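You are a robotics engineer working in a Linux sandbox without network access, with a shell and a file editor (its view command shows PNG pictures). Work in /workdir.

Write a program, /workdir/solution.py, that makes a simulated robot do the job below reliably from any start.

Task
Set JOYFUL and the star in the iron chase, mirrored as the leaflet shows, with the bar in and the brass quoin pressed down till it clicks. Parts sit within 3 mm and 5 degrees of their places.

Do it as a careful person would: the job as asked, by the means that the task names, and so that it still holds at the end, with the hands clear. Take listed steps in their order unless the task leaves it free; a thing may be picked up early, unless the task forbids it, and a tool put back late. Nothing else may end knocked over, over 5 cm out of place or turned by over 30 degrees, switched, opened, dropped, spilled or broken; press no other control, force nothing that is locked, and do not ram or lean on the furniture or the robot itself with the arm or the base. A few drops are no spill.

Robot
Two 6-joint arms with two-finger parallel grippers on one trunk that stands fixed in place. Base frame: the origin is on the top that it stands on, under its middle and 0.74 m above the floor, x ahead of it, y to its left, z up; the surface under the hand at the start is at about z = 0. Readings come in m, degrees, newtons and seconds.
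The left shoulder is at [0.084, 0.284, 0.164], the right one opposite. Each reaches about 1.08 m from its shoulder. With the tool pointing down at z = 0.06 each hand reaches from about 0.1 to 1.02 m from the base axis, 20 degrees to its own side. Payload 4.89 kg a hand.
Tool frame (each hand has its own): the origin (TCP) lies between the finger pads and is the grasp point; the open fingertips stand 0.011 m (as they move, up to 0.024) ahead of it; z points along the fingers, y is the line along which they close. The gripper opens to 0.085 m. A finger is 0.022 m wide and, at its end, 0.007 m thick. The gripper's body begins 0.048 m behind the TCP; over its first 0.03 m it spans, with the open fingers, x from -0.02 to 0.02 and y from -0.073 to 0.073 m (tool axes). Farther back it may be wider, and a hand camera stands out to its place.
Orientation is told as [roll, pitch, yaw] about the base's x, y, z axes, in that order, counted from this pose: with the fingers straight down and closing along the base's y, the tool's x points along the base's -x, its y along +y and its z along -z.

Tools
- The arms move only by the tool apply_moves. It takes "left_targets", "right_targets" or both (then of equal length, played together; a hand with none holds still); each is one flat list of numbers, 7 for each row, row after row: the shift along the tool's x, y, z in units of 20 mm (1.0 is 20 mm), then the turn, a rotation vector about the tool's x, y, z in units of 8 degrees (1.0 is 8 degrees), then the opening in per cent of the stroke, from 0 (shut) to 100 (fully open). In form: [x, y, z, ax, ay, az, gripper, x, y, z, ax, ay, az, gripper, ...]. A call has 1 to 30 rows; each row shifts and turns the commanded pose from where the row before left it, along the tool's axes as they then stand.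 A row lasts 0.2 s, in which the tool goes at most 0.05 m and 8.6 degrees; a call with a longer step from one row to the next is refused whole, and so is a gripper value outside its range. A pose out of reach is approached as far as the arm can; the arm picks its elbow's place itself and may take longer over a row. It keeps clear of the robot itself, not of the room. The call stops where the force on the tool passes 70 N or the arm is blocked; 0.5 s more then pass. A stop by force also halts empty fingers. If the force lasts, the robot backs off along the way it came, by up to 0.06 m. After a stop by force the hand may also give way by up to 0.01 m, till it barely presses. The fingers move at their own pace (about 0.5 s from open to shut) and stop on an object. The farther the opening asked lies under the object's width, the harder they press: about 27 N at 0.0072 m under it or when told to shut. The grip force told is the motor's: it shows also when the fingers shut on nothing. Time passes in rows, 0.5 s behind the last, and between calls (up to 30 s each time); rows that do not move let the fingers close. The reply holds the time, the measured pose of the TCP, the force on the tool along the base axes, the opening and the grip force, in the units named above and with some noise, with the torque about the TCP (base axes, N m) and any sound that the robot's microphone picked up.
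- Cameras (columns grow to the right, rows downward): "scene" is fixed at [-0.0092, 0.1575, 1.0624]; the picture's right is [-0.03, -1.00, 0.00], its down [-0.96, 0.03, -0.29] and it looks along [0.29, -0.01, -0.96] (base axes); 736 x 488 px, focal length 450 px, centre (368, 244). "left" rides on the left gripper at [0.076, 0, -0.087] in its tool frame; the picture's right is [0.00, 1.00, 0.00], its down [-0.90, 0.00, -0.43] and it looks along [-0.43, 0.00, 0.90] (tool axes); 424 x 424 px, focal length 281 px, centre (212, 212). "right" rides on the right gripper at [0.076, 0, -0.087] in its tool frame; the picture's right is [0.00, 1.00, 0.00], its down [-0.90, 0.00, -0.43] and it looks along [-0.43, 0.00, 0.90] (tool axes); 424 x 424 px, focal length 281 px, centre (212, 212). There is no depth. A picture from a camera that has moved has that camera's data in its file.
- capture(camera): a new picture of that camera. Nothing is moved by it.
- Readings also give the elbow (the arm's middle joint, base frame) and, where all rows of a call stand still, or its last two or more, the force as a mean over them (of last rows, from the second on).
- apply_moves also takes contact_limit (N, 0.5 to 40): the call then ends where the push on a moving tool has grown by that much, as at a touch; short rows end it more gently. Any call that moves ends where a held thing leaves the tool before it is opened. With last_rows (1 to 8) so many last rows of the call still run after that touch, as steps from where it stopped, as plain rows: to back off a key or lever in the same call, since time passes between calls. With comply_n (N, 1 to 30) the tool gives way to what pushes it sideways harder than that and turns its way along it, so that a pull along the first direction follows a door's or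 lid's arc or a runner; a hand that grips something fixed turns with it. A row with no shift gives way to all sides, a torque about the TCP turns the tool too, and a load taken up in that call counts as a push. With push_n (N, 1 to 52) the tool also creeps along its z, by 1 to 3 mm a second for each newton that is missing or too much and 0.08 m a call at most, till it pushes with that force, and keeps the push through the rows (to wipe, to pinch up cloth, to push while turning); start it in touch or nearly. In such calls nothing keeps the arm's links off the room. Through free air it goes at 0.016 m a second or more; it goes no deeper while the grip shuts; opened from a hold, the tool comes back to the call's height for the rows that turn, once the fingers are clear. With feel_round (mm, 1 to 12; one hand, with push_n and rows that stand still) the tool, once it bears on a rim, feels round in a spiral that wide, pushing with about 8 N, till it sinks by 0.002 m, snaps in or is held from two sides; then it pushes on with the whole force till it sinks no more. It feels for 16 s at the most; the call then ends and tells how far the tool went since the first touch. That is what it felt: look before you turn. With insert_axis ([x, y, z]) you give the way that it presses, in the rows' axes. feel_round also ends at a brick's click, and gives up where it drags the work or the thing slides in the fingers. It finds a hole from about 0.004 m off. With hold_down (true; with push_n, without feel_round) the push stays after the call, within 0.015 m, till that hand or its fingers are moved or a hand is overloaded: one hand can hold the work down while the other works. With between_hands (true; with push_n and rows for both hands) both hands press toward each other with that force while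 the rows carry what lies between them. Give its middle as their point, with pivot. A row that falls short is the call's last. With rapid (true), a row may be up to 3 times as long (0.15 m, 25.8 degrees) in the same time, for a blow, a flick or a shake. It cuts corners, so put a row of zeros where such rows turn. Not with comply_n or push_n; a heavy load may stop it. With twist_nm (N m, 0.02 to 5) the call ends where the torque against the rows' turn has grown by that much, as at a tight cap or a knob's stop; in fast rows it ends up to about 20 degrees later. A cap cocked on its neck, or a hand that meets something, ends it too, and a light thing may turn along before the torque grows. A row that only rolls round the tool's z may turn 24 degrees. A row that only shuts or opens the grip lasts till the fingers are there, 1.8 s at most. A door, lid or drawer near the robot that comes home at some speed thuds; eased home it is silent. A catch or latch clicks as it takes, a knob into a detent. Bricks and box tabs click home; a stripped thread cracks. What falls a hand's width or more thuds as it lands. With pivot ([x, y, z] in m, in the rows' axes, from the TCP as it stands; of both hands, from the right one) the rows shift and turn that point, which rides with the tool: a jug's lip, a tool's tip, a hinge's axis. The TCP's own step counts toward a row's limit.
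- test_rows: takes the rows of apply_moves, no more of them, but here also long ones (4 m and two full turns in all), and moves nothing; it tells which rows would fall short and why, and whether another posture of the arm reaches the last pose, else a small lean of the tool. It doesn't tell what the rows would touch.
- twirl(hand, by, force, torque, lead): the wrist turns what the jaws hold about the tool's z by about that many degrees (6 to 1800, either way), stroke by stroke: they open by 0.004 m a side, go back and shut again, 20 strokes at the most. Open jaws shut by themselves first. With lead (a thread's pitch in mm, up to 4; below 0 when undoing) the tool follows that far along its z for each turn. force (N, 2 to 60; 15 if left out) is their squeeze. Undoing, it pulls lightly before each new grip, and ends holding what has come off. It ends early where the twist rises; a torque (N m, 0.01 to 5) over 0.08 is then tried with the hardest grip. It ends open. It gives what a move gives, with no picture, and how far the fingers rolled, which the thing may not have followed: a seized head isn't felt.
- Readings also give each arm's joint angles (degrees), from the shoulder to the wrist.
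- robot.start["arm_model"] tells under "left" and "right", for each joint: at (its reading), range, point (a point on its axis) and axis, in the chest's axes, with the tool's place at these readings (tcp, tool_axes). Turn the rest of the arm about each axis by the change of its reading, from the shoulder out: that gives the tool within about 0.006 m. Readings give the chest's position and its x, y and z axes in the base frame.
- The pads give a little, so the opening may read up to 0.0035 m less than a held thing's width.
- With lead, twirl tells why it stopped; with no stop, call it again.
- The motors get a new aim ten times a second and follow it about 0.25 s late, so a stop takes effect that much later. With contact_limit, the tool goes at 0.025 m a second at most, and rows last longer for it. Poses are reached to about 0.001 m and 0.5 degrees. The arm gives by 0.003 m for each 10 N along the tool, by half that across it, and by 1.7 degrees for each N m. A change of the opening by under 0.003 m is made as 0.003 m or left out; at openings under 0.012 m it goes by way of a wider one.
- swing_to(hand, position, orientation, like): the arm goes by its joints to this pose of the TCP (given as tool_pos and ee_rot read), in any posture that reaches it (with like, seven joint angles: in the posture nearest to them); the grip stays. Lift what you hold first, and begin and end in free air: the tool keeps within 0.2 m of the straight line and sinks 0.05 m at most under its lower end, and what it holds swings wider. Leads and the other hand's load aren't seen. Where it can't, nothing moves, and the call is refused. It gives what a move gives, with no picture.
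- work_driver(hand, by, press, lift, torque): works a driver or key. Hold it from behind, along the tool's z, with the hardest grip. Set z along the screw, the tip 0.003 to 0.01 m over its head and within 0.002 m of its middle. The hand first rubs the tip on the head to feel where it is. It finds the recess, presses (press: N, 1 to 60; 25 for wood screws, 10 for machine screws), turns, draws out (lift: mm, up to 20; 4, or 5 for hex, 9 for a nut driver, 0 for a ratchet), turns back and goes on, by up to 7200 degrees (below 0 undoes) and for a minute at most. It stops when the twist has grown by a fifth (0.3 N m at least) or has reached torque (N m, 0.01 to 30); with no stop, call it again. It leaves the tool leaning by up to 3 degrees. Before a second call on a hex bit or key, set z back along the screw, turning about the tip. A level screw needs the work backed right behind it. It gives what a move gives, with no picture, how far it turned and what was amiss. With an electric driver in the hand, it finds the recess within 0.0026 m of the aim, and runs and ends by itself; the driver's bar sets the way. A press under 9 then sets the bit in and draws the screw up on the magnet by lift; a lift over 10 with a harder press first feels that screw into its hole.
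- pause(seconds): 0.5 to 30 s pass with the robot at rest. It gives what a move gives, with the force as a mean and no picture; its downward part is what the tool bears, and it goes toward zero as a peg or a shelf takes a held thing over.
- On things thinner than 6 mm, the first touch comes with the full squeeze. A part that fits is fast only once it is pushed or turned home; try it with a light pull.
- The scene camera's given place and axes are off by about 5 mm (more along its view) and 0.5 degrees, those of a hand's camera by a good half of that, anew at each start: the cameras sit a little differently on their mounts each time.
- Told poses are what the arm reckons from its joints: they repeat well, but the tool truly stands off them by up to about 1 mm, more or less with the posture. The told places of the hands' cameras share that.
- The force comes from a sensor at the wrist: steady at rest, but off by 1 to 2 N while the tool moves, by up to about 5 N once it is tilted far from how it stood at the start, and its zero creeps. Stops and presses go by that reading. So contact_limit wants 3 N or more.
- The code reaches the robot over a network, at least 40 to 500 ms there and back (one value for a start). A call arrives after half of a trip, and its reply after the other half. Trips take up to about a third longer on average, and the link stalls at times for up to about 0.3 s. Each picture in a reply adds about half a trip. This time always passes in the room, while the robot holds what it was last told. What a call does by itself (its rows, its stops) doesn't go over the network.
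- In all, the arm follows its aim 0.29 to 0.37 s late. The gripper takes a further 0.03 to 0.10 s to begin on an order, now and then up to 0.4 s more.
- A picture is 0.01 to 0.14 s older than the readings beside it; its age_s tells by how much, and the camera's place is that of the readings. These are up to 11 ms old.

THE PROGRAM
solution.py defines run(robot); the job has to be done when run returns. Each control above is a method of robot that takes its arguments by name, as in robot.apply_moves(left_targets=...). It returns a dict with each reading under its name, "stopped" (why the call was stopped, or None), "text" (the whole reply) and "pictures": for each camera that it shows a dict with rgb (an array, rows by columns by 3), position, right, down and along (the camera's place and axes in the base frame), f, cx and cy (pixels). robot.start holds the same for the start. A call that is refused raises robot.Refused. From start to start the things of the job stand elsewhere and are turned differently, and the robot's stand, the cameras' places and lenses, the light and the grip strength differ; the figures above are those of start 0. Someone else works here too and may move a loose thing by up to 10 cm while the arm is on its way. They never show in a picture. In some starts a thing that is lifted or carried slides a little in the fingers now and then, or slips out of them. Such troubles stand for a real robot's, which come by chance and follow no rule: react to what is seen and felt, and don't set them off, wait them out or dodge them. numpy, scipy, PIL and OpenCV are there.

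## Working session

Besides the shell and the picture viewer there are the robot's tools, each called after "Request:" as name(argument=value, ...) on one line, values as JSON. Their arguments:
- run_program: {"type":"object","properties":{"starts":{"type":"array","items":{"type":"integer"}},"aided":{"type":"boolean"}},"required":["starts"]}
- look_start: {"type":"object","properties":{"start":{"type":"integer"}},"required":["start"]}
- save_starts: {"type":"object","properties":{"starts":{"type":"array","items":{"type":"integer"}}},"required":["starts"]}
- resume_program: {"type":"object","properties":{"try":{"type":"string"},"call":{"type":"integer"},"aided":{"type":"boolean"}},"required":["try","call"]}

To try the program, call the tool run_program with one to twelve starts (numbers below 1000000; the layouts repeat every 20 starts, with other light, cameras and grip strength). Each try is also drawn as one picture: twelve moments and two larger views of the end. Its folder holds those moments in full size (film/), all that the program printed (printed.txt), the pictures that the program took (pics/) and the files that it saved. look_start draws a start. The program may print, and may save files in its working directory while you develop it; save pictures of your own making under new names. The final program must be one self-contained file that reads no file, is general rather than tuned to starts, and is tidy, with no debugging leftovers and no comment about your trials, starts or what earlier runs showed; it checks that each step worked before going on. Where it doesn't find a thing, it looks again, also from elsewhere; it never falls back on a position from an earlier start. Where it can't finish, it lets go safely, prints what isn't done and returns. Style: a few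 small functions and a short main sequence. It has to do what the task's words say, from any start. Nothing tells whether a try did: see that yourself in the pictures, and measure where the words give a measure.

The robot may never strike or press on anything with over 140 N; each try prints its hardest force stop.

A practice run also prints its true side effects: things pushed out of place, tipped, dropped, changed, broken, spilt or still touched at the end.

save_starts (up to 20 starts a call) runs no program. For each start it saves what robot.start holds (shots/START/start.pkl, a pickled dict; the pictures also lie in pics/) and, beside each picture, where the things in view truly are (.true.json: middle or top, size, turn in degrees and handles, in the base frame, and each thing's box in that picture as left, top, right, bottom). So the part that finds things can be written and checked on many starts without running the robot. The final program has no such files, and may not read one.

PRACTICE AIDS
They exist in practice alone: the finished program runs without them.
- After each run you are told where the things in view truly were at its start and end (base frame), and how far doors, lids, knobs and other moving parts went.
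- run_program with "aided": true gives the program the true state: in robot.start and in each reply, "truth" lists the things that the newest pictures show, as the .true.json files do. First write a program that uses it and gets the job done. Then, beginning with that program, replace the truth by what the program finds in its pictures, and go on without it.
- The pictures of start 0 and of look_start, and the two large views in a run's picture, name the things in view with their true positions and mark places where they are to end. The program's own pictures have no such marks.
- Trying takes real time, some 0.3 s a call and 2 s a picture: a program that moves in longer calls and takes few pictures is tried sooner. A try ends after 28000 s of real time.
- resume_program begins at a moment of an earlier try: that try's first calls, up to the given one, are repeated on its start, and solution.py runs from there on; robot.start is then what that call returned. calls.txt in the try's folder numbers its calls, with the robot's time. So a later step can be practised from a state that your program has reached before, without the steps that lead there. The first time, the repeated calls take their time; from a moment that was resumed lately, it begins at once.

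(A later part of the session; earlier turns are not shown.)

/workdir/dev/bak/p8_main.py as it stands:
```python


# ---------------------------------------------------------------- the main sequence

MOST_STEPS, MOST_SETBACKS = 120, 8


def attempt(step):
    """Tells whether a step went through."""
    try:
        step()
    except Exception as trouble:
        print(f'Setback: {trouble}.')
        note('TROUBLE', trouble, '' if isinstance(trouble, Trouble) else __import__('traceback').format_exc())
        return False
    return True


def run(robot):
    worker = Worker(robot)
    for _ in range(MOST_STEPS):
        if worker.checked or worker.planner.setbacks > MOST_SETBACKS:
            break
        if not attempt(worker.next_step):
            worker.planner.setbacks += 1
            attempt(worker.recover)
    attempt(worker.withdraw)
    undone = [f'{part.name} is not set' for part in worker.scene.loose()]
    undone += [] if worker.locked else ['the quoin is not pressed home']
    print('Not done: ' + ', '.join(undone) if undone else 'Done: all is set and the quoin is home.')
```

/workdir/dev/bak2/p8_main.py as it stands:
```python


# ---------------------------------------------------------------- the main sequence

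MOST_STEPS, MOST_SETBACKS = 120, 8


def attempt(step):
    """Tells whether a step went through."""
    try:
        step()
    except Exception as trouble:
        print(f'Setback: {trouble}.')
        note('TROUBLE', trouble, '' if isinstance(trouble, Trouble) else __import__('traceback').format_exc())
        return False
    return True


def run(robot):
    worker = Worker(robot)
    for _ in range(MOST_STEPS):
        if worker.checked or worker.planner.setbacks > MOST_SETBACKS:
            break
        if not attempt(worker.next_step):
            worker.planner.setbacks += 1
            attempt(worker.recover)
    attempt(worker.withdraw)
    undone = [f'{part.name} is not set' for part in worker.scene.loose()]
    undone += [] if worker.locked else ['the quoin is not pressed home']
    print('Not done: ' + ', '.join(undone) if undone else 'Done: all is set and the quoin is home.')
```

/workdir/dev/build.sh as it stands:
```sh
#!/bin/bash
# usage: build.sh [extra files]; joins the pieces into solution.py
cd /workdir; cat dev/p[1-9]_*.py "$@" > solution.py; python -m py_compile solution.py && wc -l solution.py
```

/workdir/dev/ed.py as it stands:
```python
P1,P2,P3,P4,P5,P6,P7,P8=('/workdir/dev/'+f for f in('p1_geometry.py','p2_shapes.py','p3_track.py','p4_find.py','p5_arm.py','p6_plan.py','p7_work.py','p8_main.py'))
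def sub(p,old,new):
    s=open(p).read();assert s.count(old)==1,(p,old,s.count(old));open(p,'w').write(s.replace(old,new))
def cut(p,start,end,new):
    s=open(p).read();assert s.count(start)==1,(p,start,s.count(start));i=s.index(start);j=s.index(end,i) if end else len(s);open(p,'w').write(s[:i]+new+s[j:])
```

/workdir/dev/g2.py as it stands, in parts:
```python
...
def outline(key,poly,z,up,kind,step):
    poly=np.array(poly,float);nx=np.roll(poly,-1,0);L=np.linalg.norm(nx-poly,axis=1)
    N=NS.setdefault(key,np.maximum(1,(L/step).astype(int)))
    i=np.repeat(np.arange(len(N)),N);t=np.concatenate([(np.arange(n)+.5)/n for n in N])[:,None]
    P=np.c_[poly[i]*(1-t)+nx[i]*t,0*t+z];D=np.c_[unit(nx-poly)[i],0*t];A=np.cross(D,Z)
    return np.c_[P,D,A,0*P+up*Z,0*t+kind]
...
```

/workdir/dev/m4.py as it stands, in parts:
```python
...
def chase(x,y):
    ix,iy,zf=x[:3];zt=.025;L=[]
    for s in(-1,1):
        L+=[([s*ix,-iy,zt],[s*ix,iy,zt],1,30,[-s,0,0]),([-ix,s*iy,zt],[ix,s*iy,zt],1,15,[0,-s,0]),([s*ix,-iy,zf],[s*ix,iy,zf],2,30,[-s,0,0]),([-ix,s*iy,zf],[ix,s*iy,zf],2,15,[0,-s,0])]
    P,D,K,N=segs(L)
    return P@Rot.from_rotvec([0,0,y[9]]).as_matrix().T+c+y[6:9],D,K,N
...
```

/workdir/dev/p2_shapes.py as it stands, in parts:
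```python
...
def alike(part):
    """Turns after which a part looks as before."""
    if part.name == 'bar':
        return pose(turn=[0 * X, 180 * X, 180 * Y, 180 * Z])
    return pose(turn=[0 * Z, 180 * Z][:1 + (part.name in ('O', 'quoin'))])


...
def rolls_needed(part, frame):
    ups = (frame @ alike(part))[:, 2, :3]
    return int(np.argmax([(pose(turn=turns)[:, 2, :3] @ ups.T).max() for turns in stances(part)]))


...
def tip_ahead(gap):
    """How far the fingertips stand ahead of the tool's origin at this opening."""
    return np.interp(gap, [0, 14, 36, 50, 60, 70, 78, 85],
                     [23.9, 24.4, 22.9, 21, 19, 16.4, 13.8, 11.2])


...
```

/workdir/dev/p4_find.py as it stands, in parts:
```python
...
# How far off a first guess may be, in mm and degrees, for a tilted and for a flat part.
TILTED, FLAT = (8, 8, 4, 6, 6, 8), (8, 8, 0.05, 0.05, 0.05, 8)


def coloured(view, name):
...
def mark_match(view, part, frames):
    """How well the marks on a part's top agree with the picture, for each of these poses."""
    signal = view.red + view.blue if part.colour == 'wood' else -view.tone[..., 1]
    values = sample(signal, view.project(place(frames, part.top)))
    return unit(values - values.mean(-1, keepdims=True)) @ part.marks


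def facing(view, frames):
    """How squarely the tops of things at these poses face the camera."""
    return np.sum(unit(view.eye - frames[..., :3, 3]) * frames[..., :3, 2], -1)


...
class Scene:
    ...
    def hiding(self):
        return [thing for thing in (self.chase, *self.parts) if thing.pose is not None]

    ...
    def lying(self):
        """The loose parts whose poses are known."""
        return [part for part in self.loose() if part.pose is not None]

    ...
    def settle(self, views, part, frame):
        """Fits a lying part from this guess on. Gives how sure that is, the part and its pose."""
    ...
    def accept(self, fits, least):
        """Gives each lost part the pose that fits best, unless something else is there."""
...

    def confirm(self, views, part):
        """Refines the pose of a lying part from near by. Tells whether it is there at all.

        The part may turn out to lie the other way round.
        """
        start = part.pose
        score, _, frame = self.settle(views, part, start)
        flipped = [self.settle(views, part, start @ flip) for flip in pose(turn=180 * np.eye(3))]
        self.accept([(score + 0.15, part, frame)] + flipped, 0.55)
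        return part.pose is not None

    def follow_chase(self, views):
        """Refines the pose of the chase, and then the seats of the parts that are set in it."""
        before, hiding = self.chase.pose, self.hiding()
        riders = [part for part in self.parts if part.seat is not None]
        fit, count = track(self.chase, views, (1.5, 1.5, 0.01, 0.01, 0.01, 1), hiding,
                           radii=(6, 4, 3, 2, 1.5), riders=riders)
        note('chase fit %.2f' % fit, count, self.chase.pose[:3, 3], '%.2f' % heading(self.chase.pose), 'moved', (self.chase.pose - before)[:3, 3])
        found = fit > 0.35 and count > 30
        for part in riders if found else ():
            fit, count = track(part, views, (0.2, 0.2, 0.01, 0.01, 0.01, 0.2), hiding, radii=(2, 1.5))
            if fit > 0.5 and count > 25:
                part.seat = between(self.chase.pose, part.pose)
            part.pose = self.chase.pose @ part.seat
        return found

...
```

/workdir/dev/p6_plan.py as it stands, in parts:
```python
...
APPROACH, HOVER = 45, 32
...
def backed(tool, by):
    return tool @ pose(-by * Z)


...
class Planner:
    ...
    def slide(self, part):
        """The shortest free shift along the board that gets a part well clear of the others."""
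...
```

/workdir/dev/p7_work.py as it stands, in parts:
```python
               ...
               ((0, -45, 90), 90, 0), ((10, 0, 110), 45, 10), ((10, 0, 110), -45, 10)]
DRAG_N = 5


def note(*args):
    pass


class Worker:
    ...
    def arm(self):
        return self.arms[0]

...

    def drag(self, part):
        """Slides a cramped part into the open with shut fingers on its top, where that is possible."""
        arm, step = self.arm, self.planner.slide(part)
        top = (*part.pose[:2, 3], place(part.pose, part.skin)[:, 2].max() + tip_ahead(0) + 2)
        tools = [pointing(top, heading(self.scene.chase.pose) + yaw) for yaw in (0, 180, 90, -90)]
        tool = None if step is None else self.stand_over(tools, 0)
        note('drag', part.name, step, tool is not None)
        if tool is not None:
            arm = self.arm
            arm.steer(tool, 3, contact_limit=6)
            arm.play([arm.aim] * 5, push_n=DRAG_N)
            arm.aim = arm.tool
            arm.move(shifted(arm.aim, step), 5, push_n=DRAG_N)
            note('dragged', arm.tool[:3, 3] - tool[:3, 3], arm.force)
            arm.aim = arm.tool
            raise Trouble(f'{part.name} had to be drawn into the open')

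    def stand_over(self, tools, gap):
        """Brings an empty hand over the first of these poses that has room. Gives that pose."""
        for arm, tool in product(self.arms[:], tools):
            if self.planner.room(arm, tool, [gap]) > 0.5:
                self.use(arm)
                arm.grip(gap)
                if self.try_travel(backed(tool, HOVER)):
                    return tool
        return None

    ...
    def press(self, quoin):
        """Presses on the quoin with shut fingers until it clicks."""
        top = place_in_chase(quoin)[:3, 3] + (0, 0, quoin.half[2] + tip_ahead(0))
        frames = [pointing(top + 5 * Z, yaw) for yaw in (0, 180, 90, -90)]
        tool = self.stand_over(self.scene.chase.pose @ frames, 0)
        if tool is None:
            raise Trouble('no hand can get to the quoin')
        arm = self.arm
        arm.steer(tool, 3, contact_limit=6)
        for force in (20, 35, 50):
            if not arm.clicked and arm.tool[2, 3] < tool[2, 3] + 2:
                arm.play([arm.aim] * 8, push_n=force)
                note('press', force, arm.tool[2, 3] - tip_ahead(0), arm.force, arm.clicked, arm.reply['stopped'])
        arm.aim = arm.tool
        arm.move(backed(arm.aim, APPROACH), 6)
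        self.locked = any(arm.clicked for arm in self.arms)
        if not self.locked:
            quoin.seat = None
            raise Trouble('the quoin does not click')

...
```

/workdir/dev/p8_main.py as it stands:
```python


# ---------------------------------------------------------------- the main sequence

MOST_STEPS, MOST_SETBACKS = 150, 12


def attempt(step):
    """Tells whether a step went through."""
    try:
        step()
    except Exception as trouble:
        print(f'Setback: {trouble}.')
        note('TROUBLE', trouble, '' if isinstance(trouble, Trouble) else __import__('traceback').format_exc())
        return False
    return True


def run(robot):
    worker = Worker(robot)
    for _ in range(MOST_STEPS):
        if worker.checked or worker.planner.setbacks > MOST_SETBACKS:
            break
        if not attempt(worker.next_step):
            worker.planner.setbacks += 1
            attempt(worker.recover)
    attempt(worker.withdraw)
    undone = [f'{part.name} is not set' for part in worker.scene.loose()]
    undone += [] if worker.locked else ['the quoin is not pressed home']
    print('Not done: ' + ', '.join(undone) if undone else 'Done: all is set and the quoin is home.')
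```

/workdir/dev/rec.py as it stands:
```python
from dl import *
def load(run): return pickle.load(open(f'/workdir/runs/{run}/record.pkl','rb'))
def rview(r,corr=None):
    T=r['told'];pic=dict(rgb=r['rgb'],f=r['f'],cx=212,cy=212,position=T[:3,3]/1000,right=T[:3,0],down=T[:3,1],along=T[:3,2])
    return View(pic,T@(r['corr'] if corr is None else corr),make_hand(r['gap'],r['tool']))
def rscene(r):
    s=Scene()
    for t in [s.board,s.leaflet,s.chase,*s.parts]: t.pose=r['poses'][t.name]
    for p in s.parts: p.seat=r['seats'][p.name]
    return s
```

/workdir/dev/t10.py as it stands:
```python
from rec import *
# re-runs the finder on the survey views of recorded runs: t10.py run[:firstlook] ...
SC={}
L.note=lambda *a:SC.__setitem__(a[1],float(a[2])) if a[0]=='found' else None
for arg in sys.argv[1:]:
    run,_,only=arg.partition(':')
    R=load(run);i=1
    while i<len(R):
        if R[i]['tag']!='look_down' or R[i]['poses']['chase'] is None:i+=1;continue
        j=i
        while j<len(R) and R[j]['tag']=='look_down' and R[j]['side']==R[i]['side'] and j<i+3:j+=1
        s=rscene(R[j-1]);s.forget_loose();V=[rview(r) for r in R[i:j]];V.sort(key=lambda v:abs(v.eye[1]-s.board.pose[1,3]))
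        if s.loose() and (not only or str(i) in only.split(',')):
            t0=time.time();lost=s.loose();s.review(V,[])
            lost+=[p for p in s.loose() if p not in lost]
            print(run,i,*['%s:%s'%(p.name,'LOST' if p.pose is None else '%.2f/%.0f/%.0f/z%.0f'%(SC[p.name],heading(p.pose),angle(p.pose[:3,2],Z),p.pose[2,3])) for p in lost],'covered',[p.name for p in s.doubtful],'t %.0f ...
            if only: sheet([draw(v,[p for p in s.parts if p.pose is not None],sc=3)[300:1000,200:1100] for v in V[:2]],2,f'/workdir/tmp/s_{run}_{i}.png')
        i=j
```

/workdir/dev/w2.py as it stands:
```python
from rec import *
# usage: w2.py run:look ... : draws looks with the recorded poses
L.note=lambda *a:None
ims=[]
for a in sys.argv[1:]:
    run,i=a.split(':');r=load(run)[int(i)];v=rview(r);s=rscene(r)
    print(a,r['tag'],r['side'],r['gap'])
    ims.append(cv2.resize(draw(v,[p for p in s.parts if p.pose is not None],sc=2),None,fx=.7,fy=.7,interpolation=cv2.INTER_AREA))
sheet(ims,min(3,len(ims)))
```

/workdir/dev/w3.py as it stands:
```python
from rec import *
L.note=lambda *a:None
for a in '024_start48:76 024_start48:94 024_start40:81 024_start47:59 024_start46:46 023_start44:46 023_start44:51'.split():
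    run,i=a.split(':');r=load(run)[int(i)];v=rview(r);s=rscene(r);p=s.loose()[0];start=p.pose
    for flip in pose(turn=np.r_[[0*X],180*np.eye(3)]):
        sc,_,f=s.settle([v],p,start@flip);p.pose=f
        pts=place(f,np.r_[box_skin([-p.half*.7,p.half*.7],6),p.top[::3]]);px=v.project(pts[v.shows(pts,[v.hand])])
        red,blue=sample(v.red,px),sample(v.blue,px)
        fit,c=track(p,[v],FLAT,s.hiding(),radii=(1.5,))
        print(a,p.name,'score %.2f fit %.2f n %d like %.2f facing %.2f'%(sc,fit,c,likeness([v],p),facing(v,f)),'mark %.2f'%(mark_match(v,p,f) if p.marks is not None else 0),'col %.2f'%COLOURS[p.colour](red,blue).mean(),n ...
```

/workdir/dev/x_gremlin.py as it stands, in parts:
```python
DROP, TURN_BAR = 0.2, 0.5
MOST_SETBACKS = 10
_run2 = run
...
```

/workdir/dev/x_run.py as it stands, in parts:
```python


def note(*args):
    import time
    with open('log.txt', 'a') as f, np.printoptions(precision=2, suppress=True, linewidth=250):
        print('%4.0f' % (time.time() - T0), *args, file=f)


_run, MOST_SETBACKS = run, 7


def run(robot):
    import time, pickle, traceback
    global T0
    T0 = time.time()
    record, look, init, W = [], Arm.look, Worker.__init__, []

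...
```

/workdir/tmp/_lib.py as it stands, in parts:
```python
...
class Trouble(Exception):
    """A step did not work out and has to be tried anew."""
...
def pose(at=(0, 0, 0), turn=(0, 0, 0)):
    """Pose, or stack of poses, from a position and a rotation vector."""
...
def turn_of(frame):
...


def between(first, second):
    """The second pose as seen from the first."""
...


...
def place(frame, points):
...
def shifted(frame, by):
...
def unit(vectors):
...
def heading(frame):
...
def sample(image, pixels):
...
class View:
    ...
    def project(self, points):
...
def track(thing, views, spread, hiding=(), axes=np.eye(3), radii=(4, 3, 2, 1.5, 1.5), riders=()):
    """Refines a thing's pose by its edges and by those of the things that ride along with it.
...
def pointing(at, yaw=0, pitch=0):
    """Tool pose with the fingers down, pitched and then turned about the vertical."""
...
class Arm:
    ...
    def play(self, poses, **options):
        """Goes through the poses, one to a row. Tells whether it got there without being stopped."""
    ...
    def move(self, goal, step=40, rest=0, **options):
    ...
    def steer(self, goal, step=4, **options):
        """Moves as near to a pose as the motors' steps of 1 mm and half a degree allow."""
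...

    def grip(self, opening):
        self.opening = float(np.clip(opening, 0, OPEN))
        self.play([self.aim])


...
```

```bash
cd /workdir/dev; export OMP_NUM_THREADS=1; python - <<'E'
from ed import *
cut(P7,"    def drag(self, part):","    def stand_over",'''    def drag(self, part):
        """Slides a cramped part into the open with shut fingers on its top, if it can be done."""
        step = self.planner.slide(part)
        top = (*part.pose[:2, 3], place(part.pose, part.skin)[:, 2].max() + tip_ahead(0) + 2)
        tools = [pointing(top, heading(self.scene.chase.pose) + yaw) for yaw in (0, 180, 90, -90)]
        tool = None if step is None else self.stand_over(tools, 0)
        note('drag', part.name, step, tool is not None)
        if tool is None:
            return
        self.arm.steer(tool, 3, contact_limit=6)
        self.arm.push(5)
        for _ in range(6):
            if not self.arm.push(5, step / 6):
                break
        note('dragged', self.arm.tool[:3, 3] - tool[:3, 3], self.arm.force)
        raise Trouble(f'{part.name} had to be drawn into the open')

''')
sub(P7,"DRAG_N = 5\n","")
sub(P7,"arm.play([arm.aim] * 8, push_n=force)","arm.push(force)")
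sub(P7,"""        arm.aim = arm.tool
        arm.move(backed(arm.aim, APPROACH), 6)
""","""        arm.move(backed(arm.aim, APPROACH), 6)
""")
sub(P5,"    def grip(self",'''    def push(self, force, by=0 * X):
        """Bears down with a force while it shifts. Tells whether the hand kept its height."""
        kept = self.play([shifted(self.aim, by * i / 8) for i in range(1, 9)], push_n=force)
        self.aim = self.tool
        return kept

    def grip(self''')
cut(P4,"    def confirm(self, views, part):","    def follow_chase",'''    def confirm(self, views, part):
        """Refines the pose of a lying part from near by. Tells whether it is there at all.

        The part may turn out to lie in another way that has much the same outline.
        """
        start = part.pose
        score, _, frame = self.settle(views, part, start)
        fits = [(score + 0.15, part, frame)]
        for turn in QUARTER_TURNS if score < 0.7 else ():
            growth = np.abs(turn[:3, :3]) @ part.half - part.half
            if np.abs(growth).max() < 2.1:
                other = shifted(start @ turn, np.abs(start[2, :3]) @ growth * Z)
                fits.append(self.settle(views, part, other))
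        self.accept(fits, 0.55)
        return part.pose is not None

''')
sub(P4,"TILTED, FLAT = (8, 8, 4, 6, 6, 8), (8, 8, 0.05, 0.05, 0.05, 8)\n","TILTED, FLAT = (8, 8, 4, 6, 6, 8), (8, 8, 0.05, 0.05, 0.05, 8)\nQUARTER_TURNS = pose(turn=Rotation.create_group('O').as_rotvec(degrees=True))\n")
E
cat > t12.py <<'E'
from rec import *
import glob
# re-runs confirm on all recorded pick looks
SC={}
L.note=lambda *a:SC.__setitem__(a[1],float(a[2])) if a[0]=='found' else None
stat={}
for d in sorted(sum([glob.glob('/workdir/runs/'+a+'/record.pkl') for a in sys.argv[1:]],[])):
    R=pickle.load(open(d,'rb'))
    for i,r in enumerate(R):
        if r['tag']!='pick':continue
        s=rscene(r);v=rview(r)
        if not s.lying():continue
        p=min(s.lying(),key=lambda p:np.linalg.norm(p.pose[:3,3]-(r['tool']@pose(70*Z))[:3,3]));start=p.pose
        ok=s.confirm([v],p)
        turn=ok and np.linalg.norm(turn_of(between(start,p.pose@alike(p))),axis=1).min()
        if not ok or turn>30 or SC[p.name]<.65: print(d.split('/')[-2],i,p.name,'rolls',rolls_needed(p,start),'->',ok and (rolls_needed(p,p.pose),SC[p.name],round(turn)))
        if ok: stat.setdefault(p.name,[]).append(SC[p.name])
for k,v in stat.items():print(k,len(v),np.percentile(v,[0,10,50]))
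E
python t12.py '020_*' '021_*' > ../tmp/a.txt & python t12.py '02[2-7]_*' > ../tmp/b.txt; wait; cat ../tmp/a.txt ../tmp/b.txt
```

```text
020_start13 54 bar rolls 0 -> False
020_start13 58 bar rolls 0 -> False
020_start14 36 star rolls 0 -> False
020_start30 12 J rolls 1 -> False
020_start30 18 J rolls 1 -> (1, 0.63, 180)
020_start30 48 star rolls 0 -> False
020_start31 27 F rolls 1 -> False
020_start31 33 F rolls 1 -> (1, 0.82, 180)
J 17 [0.63 0.85 1.05]
O 15 [0.84 0.87 0.94]
Y 14 [0.92 0.95 1.02]
F 17 [0.7  0.89 1.02]
U 15 [0.83 0.86 0.96]
L 14 [1.   1.02 1.06]
star 15 [0.98 1.   1.08]
bar 19 [0.89 0.97 1.06]
quoin 17 [0.88 0.89 0.95]
022_start25 52 bar rolls 1 -> (1, 0.57, 0)
022_start25 74 bar rolls 0 -> (2, 0.73, 90)
022_start25 78 bar rolls 0 -> (2, 0.73, 90)
022_start25 82 bar rolls 0 -> (0, 0.64, 0)
022_start25 86 bar rolls 0 -> (2, 0.61, 90)
022_start27 42 bar rolls 1 -> False
022_start28 42 bar rolls 1 -> (1, 0.64, 88)
023_start25 40 Y rolls 1 -> False
023_start25 50 Y rolls 1 -> False
023_start25 54 Y rolls 1 -> False
023_start25 64 Y rolls 1 -> False
023_start40 16 O rolls 0 -> False
023_start40 36 Y rolls 1 -> (1, 0.66, 180)
023_start41 46 L rolls 1 -> (1, 0.64, 0)
023_start41 56 L rolls 1 -> (1, 0.66, 180)
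023_start44 46 bar rolls 1 -> (1, 0.97, 86)
023_start44 51 bar rolls 0 -> False
023_start44 61 quoin rolls 0 -> (0, 0.58, 0)
023_start46 24 J rolls 1 -> (1, 0.62, 179)
023_start46 32 J rolls 1 -> (1, 0.57, 180)
024_start25 60 bar rolls 0 -> (0, 0.63, 0)
024_start25 64 bar rolls 0 -> (0, 0.61, 1)
024_start25 68 bar rolls 0 -> (0, 0.63, 1)
024_start40 46 L rolls 1 -> (1, 0.62, 180)
024_start40 87 quoin rolls 0 -> False
024_start41 20 Y rolls 0 -> False
024_start41 58 quoin rolls 0 -> False
024_start41 64 quoin rolls 1 -> (1, 0.57, 179)
024_start42 40 U rolls 1 -> (1, 0.59, 180)
024_start42 46 U rolls 1 -> (1, 0.78, 180)
024_start46 46 bar rolls 1 -> (1, 0.83, 90)
024_start46 56 bar rolls 0 -> (2, 0.69, 90)
024_start46 68 bar rolls 0 -> (2, 0.68, 90)
024_start46 80 bar rolls 0 -> (2, 0.66, 90)
024_start46 88 bar rolls 2 -> (0, 0.74, 90)
024_start47 46 quoin rolls 0 -> (0, 0.58, 0)
024_start47 53 quoin rolls 0 -> False
024_start47 59 quoin rolls 1 -> False
024_start47 65 quoin rolls 0 -> False
024_start47 71 quoin rolls 1 -> (1, 0.58, 1)
024_start48 44 L rolls 2 -> (2, 0.58, 1)
024_start48 70 quoin rolls 0 -> False
024_start48 76 quoin rolls 1 -> False
024_start48 82 quoin rolls 0 -> False
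024_start48 88 quoin rolls 0 -> False
024_start48 94 quoin rolls 1 -> False
024_start48 100 quoin rolls 0 -> False
024_start48 106 quoin rolls 1 -> False
025_start46 6 bar rolls 0 -> (2, 0.66, 90)
J 26 [0.57 0.74 1.04]
O 21 [0.84 0.93 0.98]
Y 24 [0.66 0.77 1.  ]
F 16 [0.94 1.   1.08]
U 21 [0.59 0.78 0.91]
L 72 [0.58 0.73 1.04]
star 17 [0.95 1.06 1.1 ]
bar 71 [0.57 0.66 0.85]
quoin 27 [0.57 0.58 0.91]
```

```bash
cd /workdir/dev; export OMP_NUM_THREADS=1; sed -i "s/for a in '024_start48:76.*split():/for a in sys.argv[1:]:/; s/for flip in pose(turn=np.r_\[\[0\*X\],180\*np.eye(3)\]):/for flip in pose(turn=[0*X,180*X]):/" w3.py; python w3.py 023_start44:61 024_start47:46 024_start48:44; python w2.py 023_start44:61 024_start47:46 024_start48:44
```

```text
023_start44:61 quoin score 0.43 fit 0.70 n 74 like 0.61 facing 0.91 mark 0.31 col 1.00 [0.2  0.23 0.26] [-0.9  -0.78 -0.73]
023_start44:61 quoin score 0.28 fit 0.41 n 116 like 0.80 facing -0.91 mark -0.05 col 1.00 [-0.13  0.23  0.26] [-0.91 -0.79 -0.75]
024_start47:46 quoin score 0.43 fit 0.85 n 71 like 0.50 facing 0.34 mark 0.25 col 1.00 [0.05 0.2  0.22] [-0.92 -0.55 -0.46]
024_start47:46 quoin score 0.25 fit 0.34 n 100 like 0.80 facing -0.33 mark -0.11 col 1.00 [0.04 0.05 0.21] [-0.94 -0.91 -0.56]
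024_start48:44 L score 0.43 fit 0.64 n 68 like 0.80 facing -0.31 mark -0.06 col 0.99 [0.13 0.16 0.18] [-0.44 -0.41 -0.33]
024_start48:44 L score 0.21 fit 0.68 n 71 like 0.30 facing 0.31 mark 0.15 col 0.99 [0.12 0.16 0.18] [-0.44 -0.34 -0.24]
023_start44:61 pick left 64.3
024_start47:46 pick left 36.3
024_start48:44 pick left 50.4
```

View /workdir/tmp/a.png

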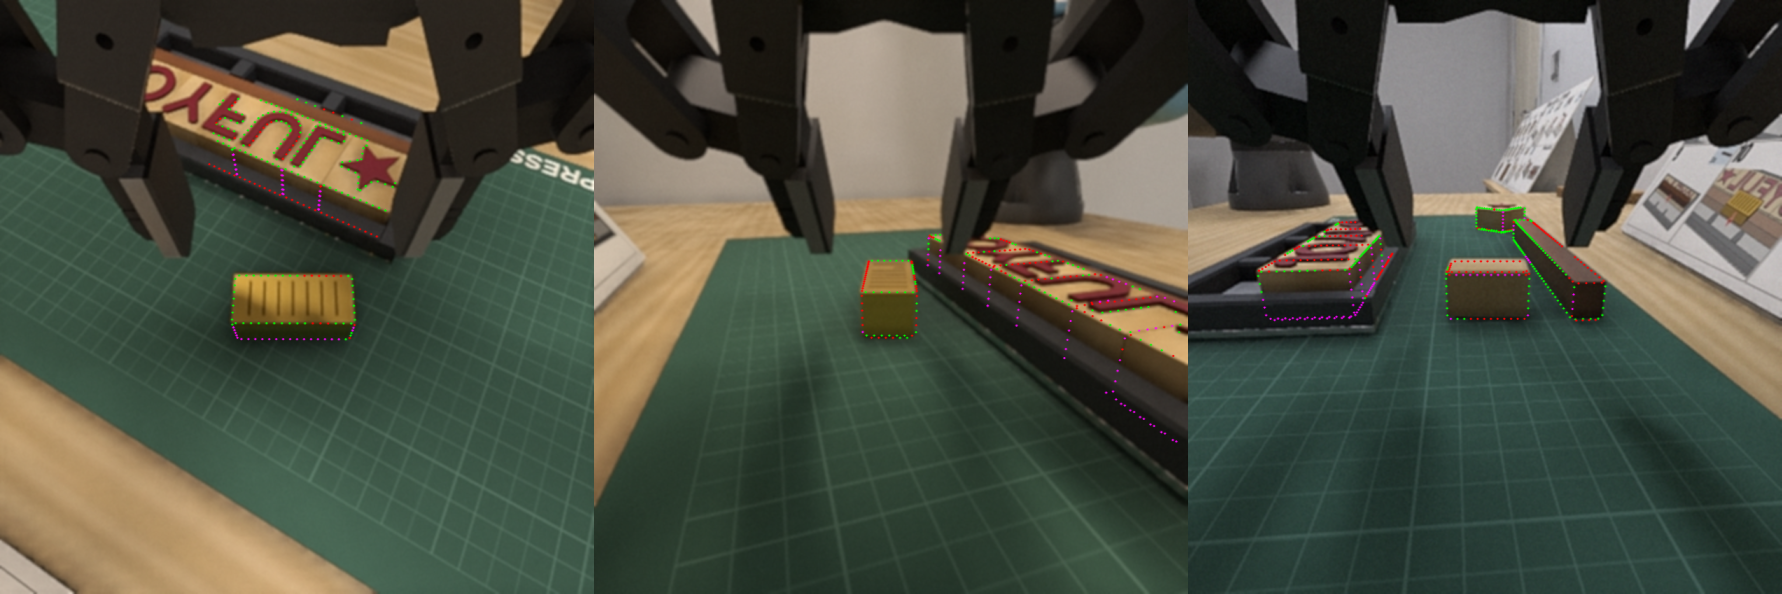

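```bash
cd /workdir/dev; export OMP_NUM_THREADS=1; cat > w5.py <<'E'
from rec import *
import glob
L.note=lambda *a:None
def new(view,part,frames):
    signal=np.log(cv2.medianBlur(np.uint8(view.rgb[...,1]),9)+np.float32(8))-view.tone[...,1]
    values=sample(signal,view.project(place(frames,part.top)))
    return unit(values-values.mean(-1,keepdims=True))@part.marks
for d in sorted(glob.glob('/workdir/runs/02[0-7]_*/record.pkl')):
    R=pickle.load(open(d,'rb'));out=[]
    for i,r in enumerate(R):
        s=rscene(r);p=s.parts[-1]
        if r['tag'] not in('pick','inspect') or p.pose is None or np.linalg.norm(p.pose[:3,3]-(r['tool']@pose(70*Z))[:3,3])>25:continue
        v=rview(r);track(p,[v],FLAT,s.hiding(),radii=(5,3,2,1.5))
        if facing(v,p.pose)>.25: out.append('%d:%.2f>%.2f'%(i,mark_match(v,p,p.pose),new(v,p,p.pose)))
        else:
            f=p.pose@pose(turn=180*X);out.append('%d:(blank %.2f>%.2f)'%(i,mark_match(v,p,f),new(v,p,f)))
    if out:print(d.split('/')[-2],*out)
E
python w5.py
```

```text
020_start12 45:0.68>0.93 57:0.94>0.94 74:0.94>0.94 77:0.85>0.93
020_start14 49:0.60>0.91 52:0.87>0.91
020_start15 45:0.88>0.93 48:0.79>0.92
020_start16 45:0.95>0.97 48:0.56>0.91
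020_start18 45:0.81>0.91 49:0.82>0.90 52:0.90>0.89
020_start30 61:0.82>0.92 65:0.83>0.92 68:0.75>0.93
020_start31 64:0.78>0.92 67:0.85>0.92
020_start43 51:0.74>0.92 56:0.85>0.91
021_start13 45:0.62>0.94 48:0.82>0.93
021_start17 46:0.65>0.88 49:0.62>0.87
021_start32 53:0.71>0.92 56:0.84>0.91
021_start33 45:0.56>0.95 48:0.84>0.94
021_start37 45:0.76>0.91 48:0.71>0.90
022_start27 53:0.80>0.94 56:0.85>0.93
022_start28 54:0.60>0.94 57:0.64>0.92
023_start42 53:0.80>0.78 60:0.54>0.86 66:0.92>0.92
023_start44 61:0.31>0.92 64:0.75>0.92
024_start40 66:0.76>0.79 73:0.51>0.86 75:0.80>0.94 81:0.69>0.83 87:-0.10>0.08 93:0.65>0.80 95:0.47>0.93 98:0.78>0.90
024_start41 51:0.74>0.78 58:-0.07>0.08 64:0.23>0.07 65:0.35>0.85 71:0.59>0.95 77:0.83>0.96 80:0.96>0.93
024_start42 80:0.87>0.85 87:0.56>0.84 89:0.82>0.91 92:0.84>0.90
024_start47 46:0.25>0.29 53:0.12>-0.01 59:0.16>0.12 65:-0.04>0.00 71:0.28>0.29 77:0.72>0.94 80:0.79>0.93
024_start48 63:0.61>0.71 70:0.07>0.01 76:0.17>-0.12 82:-0.06>0.03 88:-0.09>-0.08 94:0.15>0.04 100:-0.17>-0.14 106:0.18>-0.08 112:0.38>0.86 114:0.71>0.93 117:0.81>0.93
025_start46 19:0.76>0.92 22:0.62>0.91
```

```bash
cd /workdir/dev; export OMP_NUM_THREADS=1; python - <<'E'
from ed import *
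sub(P4,"""    signal = view.red + view.blue if part.colour == 'wood' else -view.tone[..., 1]
""","""    if part.colour == 'wood':
        signal = view.red + view.blue
    else:
        green = view.rgb[..., 1]
        signal = cv2.medianBlur(np.uint8(green), 9) / (green + 8)
""")
sub(P4,"signal = cv2.medianBlur(np.uint8(green), 9) / (green + 8)","signal = (cv2.medianBlur(np.uint8(green), 9) - green) / (green + 8)")
sub(P4,"fits = [(score + 0.15, part, frame)]","fits = [(score + 0.12, part, frame)]")
sub(P4,"self.accept(fits, 0.55)","self.accept(fits, 0.5)")
E
(python t12.py '02[01]_*' '02[2357]_*' > ../tmp/a.txt; python t10.py 020_start{12,13,14,15,16,18,30,31,43} 021_start{13,17,32,33,37} > ../tmp/c.txt ) & python t12.py '024_*' > ../tmp/b.txt;  python t10.py 024_start48:67 024_start47:50 024_start41:55; wait; grep -E "quoin|False" ../tmp/a.txt ../tmp/b.txt; grep -o "quoin:[^ ]*" ../tmp/c.txt | cut -d/ -f1 | tr '\n' ' '
```

```text
../tmp/a.txt:020_start13 54 bar rolls 0 -> False
../tmp/a.txt:020_start13 58 bar rolls 0 -> False
../tmp/a.txt:020_start14 36 star rolls 0 -> False
../tmp/a.txt:020_start30 48 star rolls 0 -> False
../tmp/a.txt:022_start27 42 bar rolls 1 -> False
../tmp/a.txt:023_start25 40 Y rolls 1 -> False
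../tmp/a.txt:023_start25 50 Y rolls 1 -> False
../tmp/a.txt:023_start25 54 Y rolls 1 -> False
../tmp/a.txt:023_start25 64 Y rolls 1 -> False
../tmp/a.txt:023_start40 16 O rolls 0 -> False
../tmp/a.txt:023_start44 51 bar rolls 0 -> False
../tmp/a.txt:quoin 24 [0.81 0.84 0.92]
../tmp/b.txt:024_start40 87 quoin rolls 0 -> False
../tmp/b.txt:024_start41 20 Y rolls 0 -> False
../tmp/b.txt:024_start41 58 quoin rolls 0 -> False
../tmp/b.txt:024_start41 64 quoin rolls 1 -> (1, 0.57, 179)
../tmp/b.txt:024_start47 53 quoin rolls 0 -> False
../tmp/b.txt:024_start47 59 quoin rolls 1 -> False
../tmp/b.txt:024_start47 65 quoin rolls 0 -> False
../tmp/b.txt:024_start47 71 quoin rolls 1 -> (1, 0.6, 1)
../tmp/b.txt:024_start48 70 quoin rolls 0 -> False
../tmp/b.txt:024_start48 76 quoin rolls 1 -> (1, 0.51, 180)
../tmp/b.txt:024_start48 82 quoin rolls 0 -> False
../tmp/b.txt:024_start48 88 quoin rolls 0 -> False
../tmp/b.txt:024_start48 94 quoin rolls 1 -> (1, 0.54, 180)
../tmp/b.txt:024_start48 100 quoin rolls 0 -> False
../tmp/b.txt:024_start48 106 quoin rolls 1 -> False
../tmp/b.txt:quoin 22 [0.51 0.57 0.92]
quoin:0.94 quoin:0.76 quoin:0.93 quoin:0.68 quoin:0.81 quoin:0.92 quoin:0.92 quoin:0.81 quoin:0.88 quoin:0.86 quoin:0.83 quoin:0.72 quoin:0.62 quoin:0.51 quoin:0.68 quoin:0.57 quoin:0.72 quoin:0.75 quoin:0.59 quoin:0.74 quoin:0.64 quoin:0.77 quoin:0.94 quoin:0.53 quoin:0.89 quoin:0.63 quoin:0.91 quoin:0.75 quoin:0.84 quoin:0.94 quoin:0.92 quoin:0.80 quoin:0.71 quoin:0.88 
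```

```bash
cd /workdir/dev; export OMP_NUM_THREADS=1; python t10.py 024_start48 > ../tmp/a.txt & python t10.py 024_start47 024_start41 024_start40 > ../tmp/b.txt; wait; cat ../tmp/a.txt ../tmp/b.txt | grep -E "^[^ ]* [0-9]* quoin"; grep -c LOST ../tmp/c.txt; grep LOST ../tmp/c.txt
```

```text
024_start48 65 quoin:0.70/1/90/z33 covered [] t 9
024_start48 71 quoin:0.63/-1/90/z34 covered [] t 10
024_start48 77 quoin:0.64/0/90/z33 covered [] t 9
024_start48 83 quoin:0.71/2/90/z33 covered [] t 9
024_start48 89 quoin:0.62/0/90/z33 covered [] t 10
024_start48 95 quoin:0.68/1/90/z33 covered [] t 9
024_start48 101 quoin:0.67/1/90/z34 covered [] t 8
024_start48 107 quoin:0.62/-0/90/z34 covered [] t 10
024_start47 48 quoin:0.80/0/90/z33 covered [] t 9
024_start47 54 quoin:LOST covered [] t 9
024_start47 60 quoin:0.67/-1/90/z34 covered [] t 10
024_start47 66 quoin:0.79/1/90/z34 covered [] t 9
024_start47 72 quoin:0.60/0/0/z19 covered [] t 3
024_start41 53 quoin:0.49/0/90/z33 covered [] t 9
024_start41 59 quoin:0.57/1/90/z34 covered [] t 9
024_start41 66 quoin:0.91/3/0/z19 covered [] t 1
024_start41 72 quoin:0.84/1/0/z47 covered ['F', 'U', 'L'] t 2
024_start40 68 quoin:0.66/1/90/z34 covered [] t 7
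024_start40 76 quoin:0.66/-140/90/z11 covered [] t 8
024_start40 82 quoin:0.53/6/0/z11 covered [] t 3
024_start40 88 quoin:0.52/6/0/z11 covered [] t 3
1
020_start31 9 J:0.87/73/0/z19 O:0.92/105/0/z19 Y:0.88/170/0/z19 F:LOST U:0.84/68/0/z19 L:0.86/-93/0/z19 star:0.87/25/0/z19 bar:0.54/178/2/z10 quoin:0.64/0/0/z19 covered [] t 12
```

```bash
cd /workdir; sed -i 's/^MOST_SETBACKS = 10/MOST_SETBACKS = 12/' dev/x_gremlin.py; bash dev/build.sh dev/x_run.py dev/x_gremlin.py
```

```text
1775 solution.py
```

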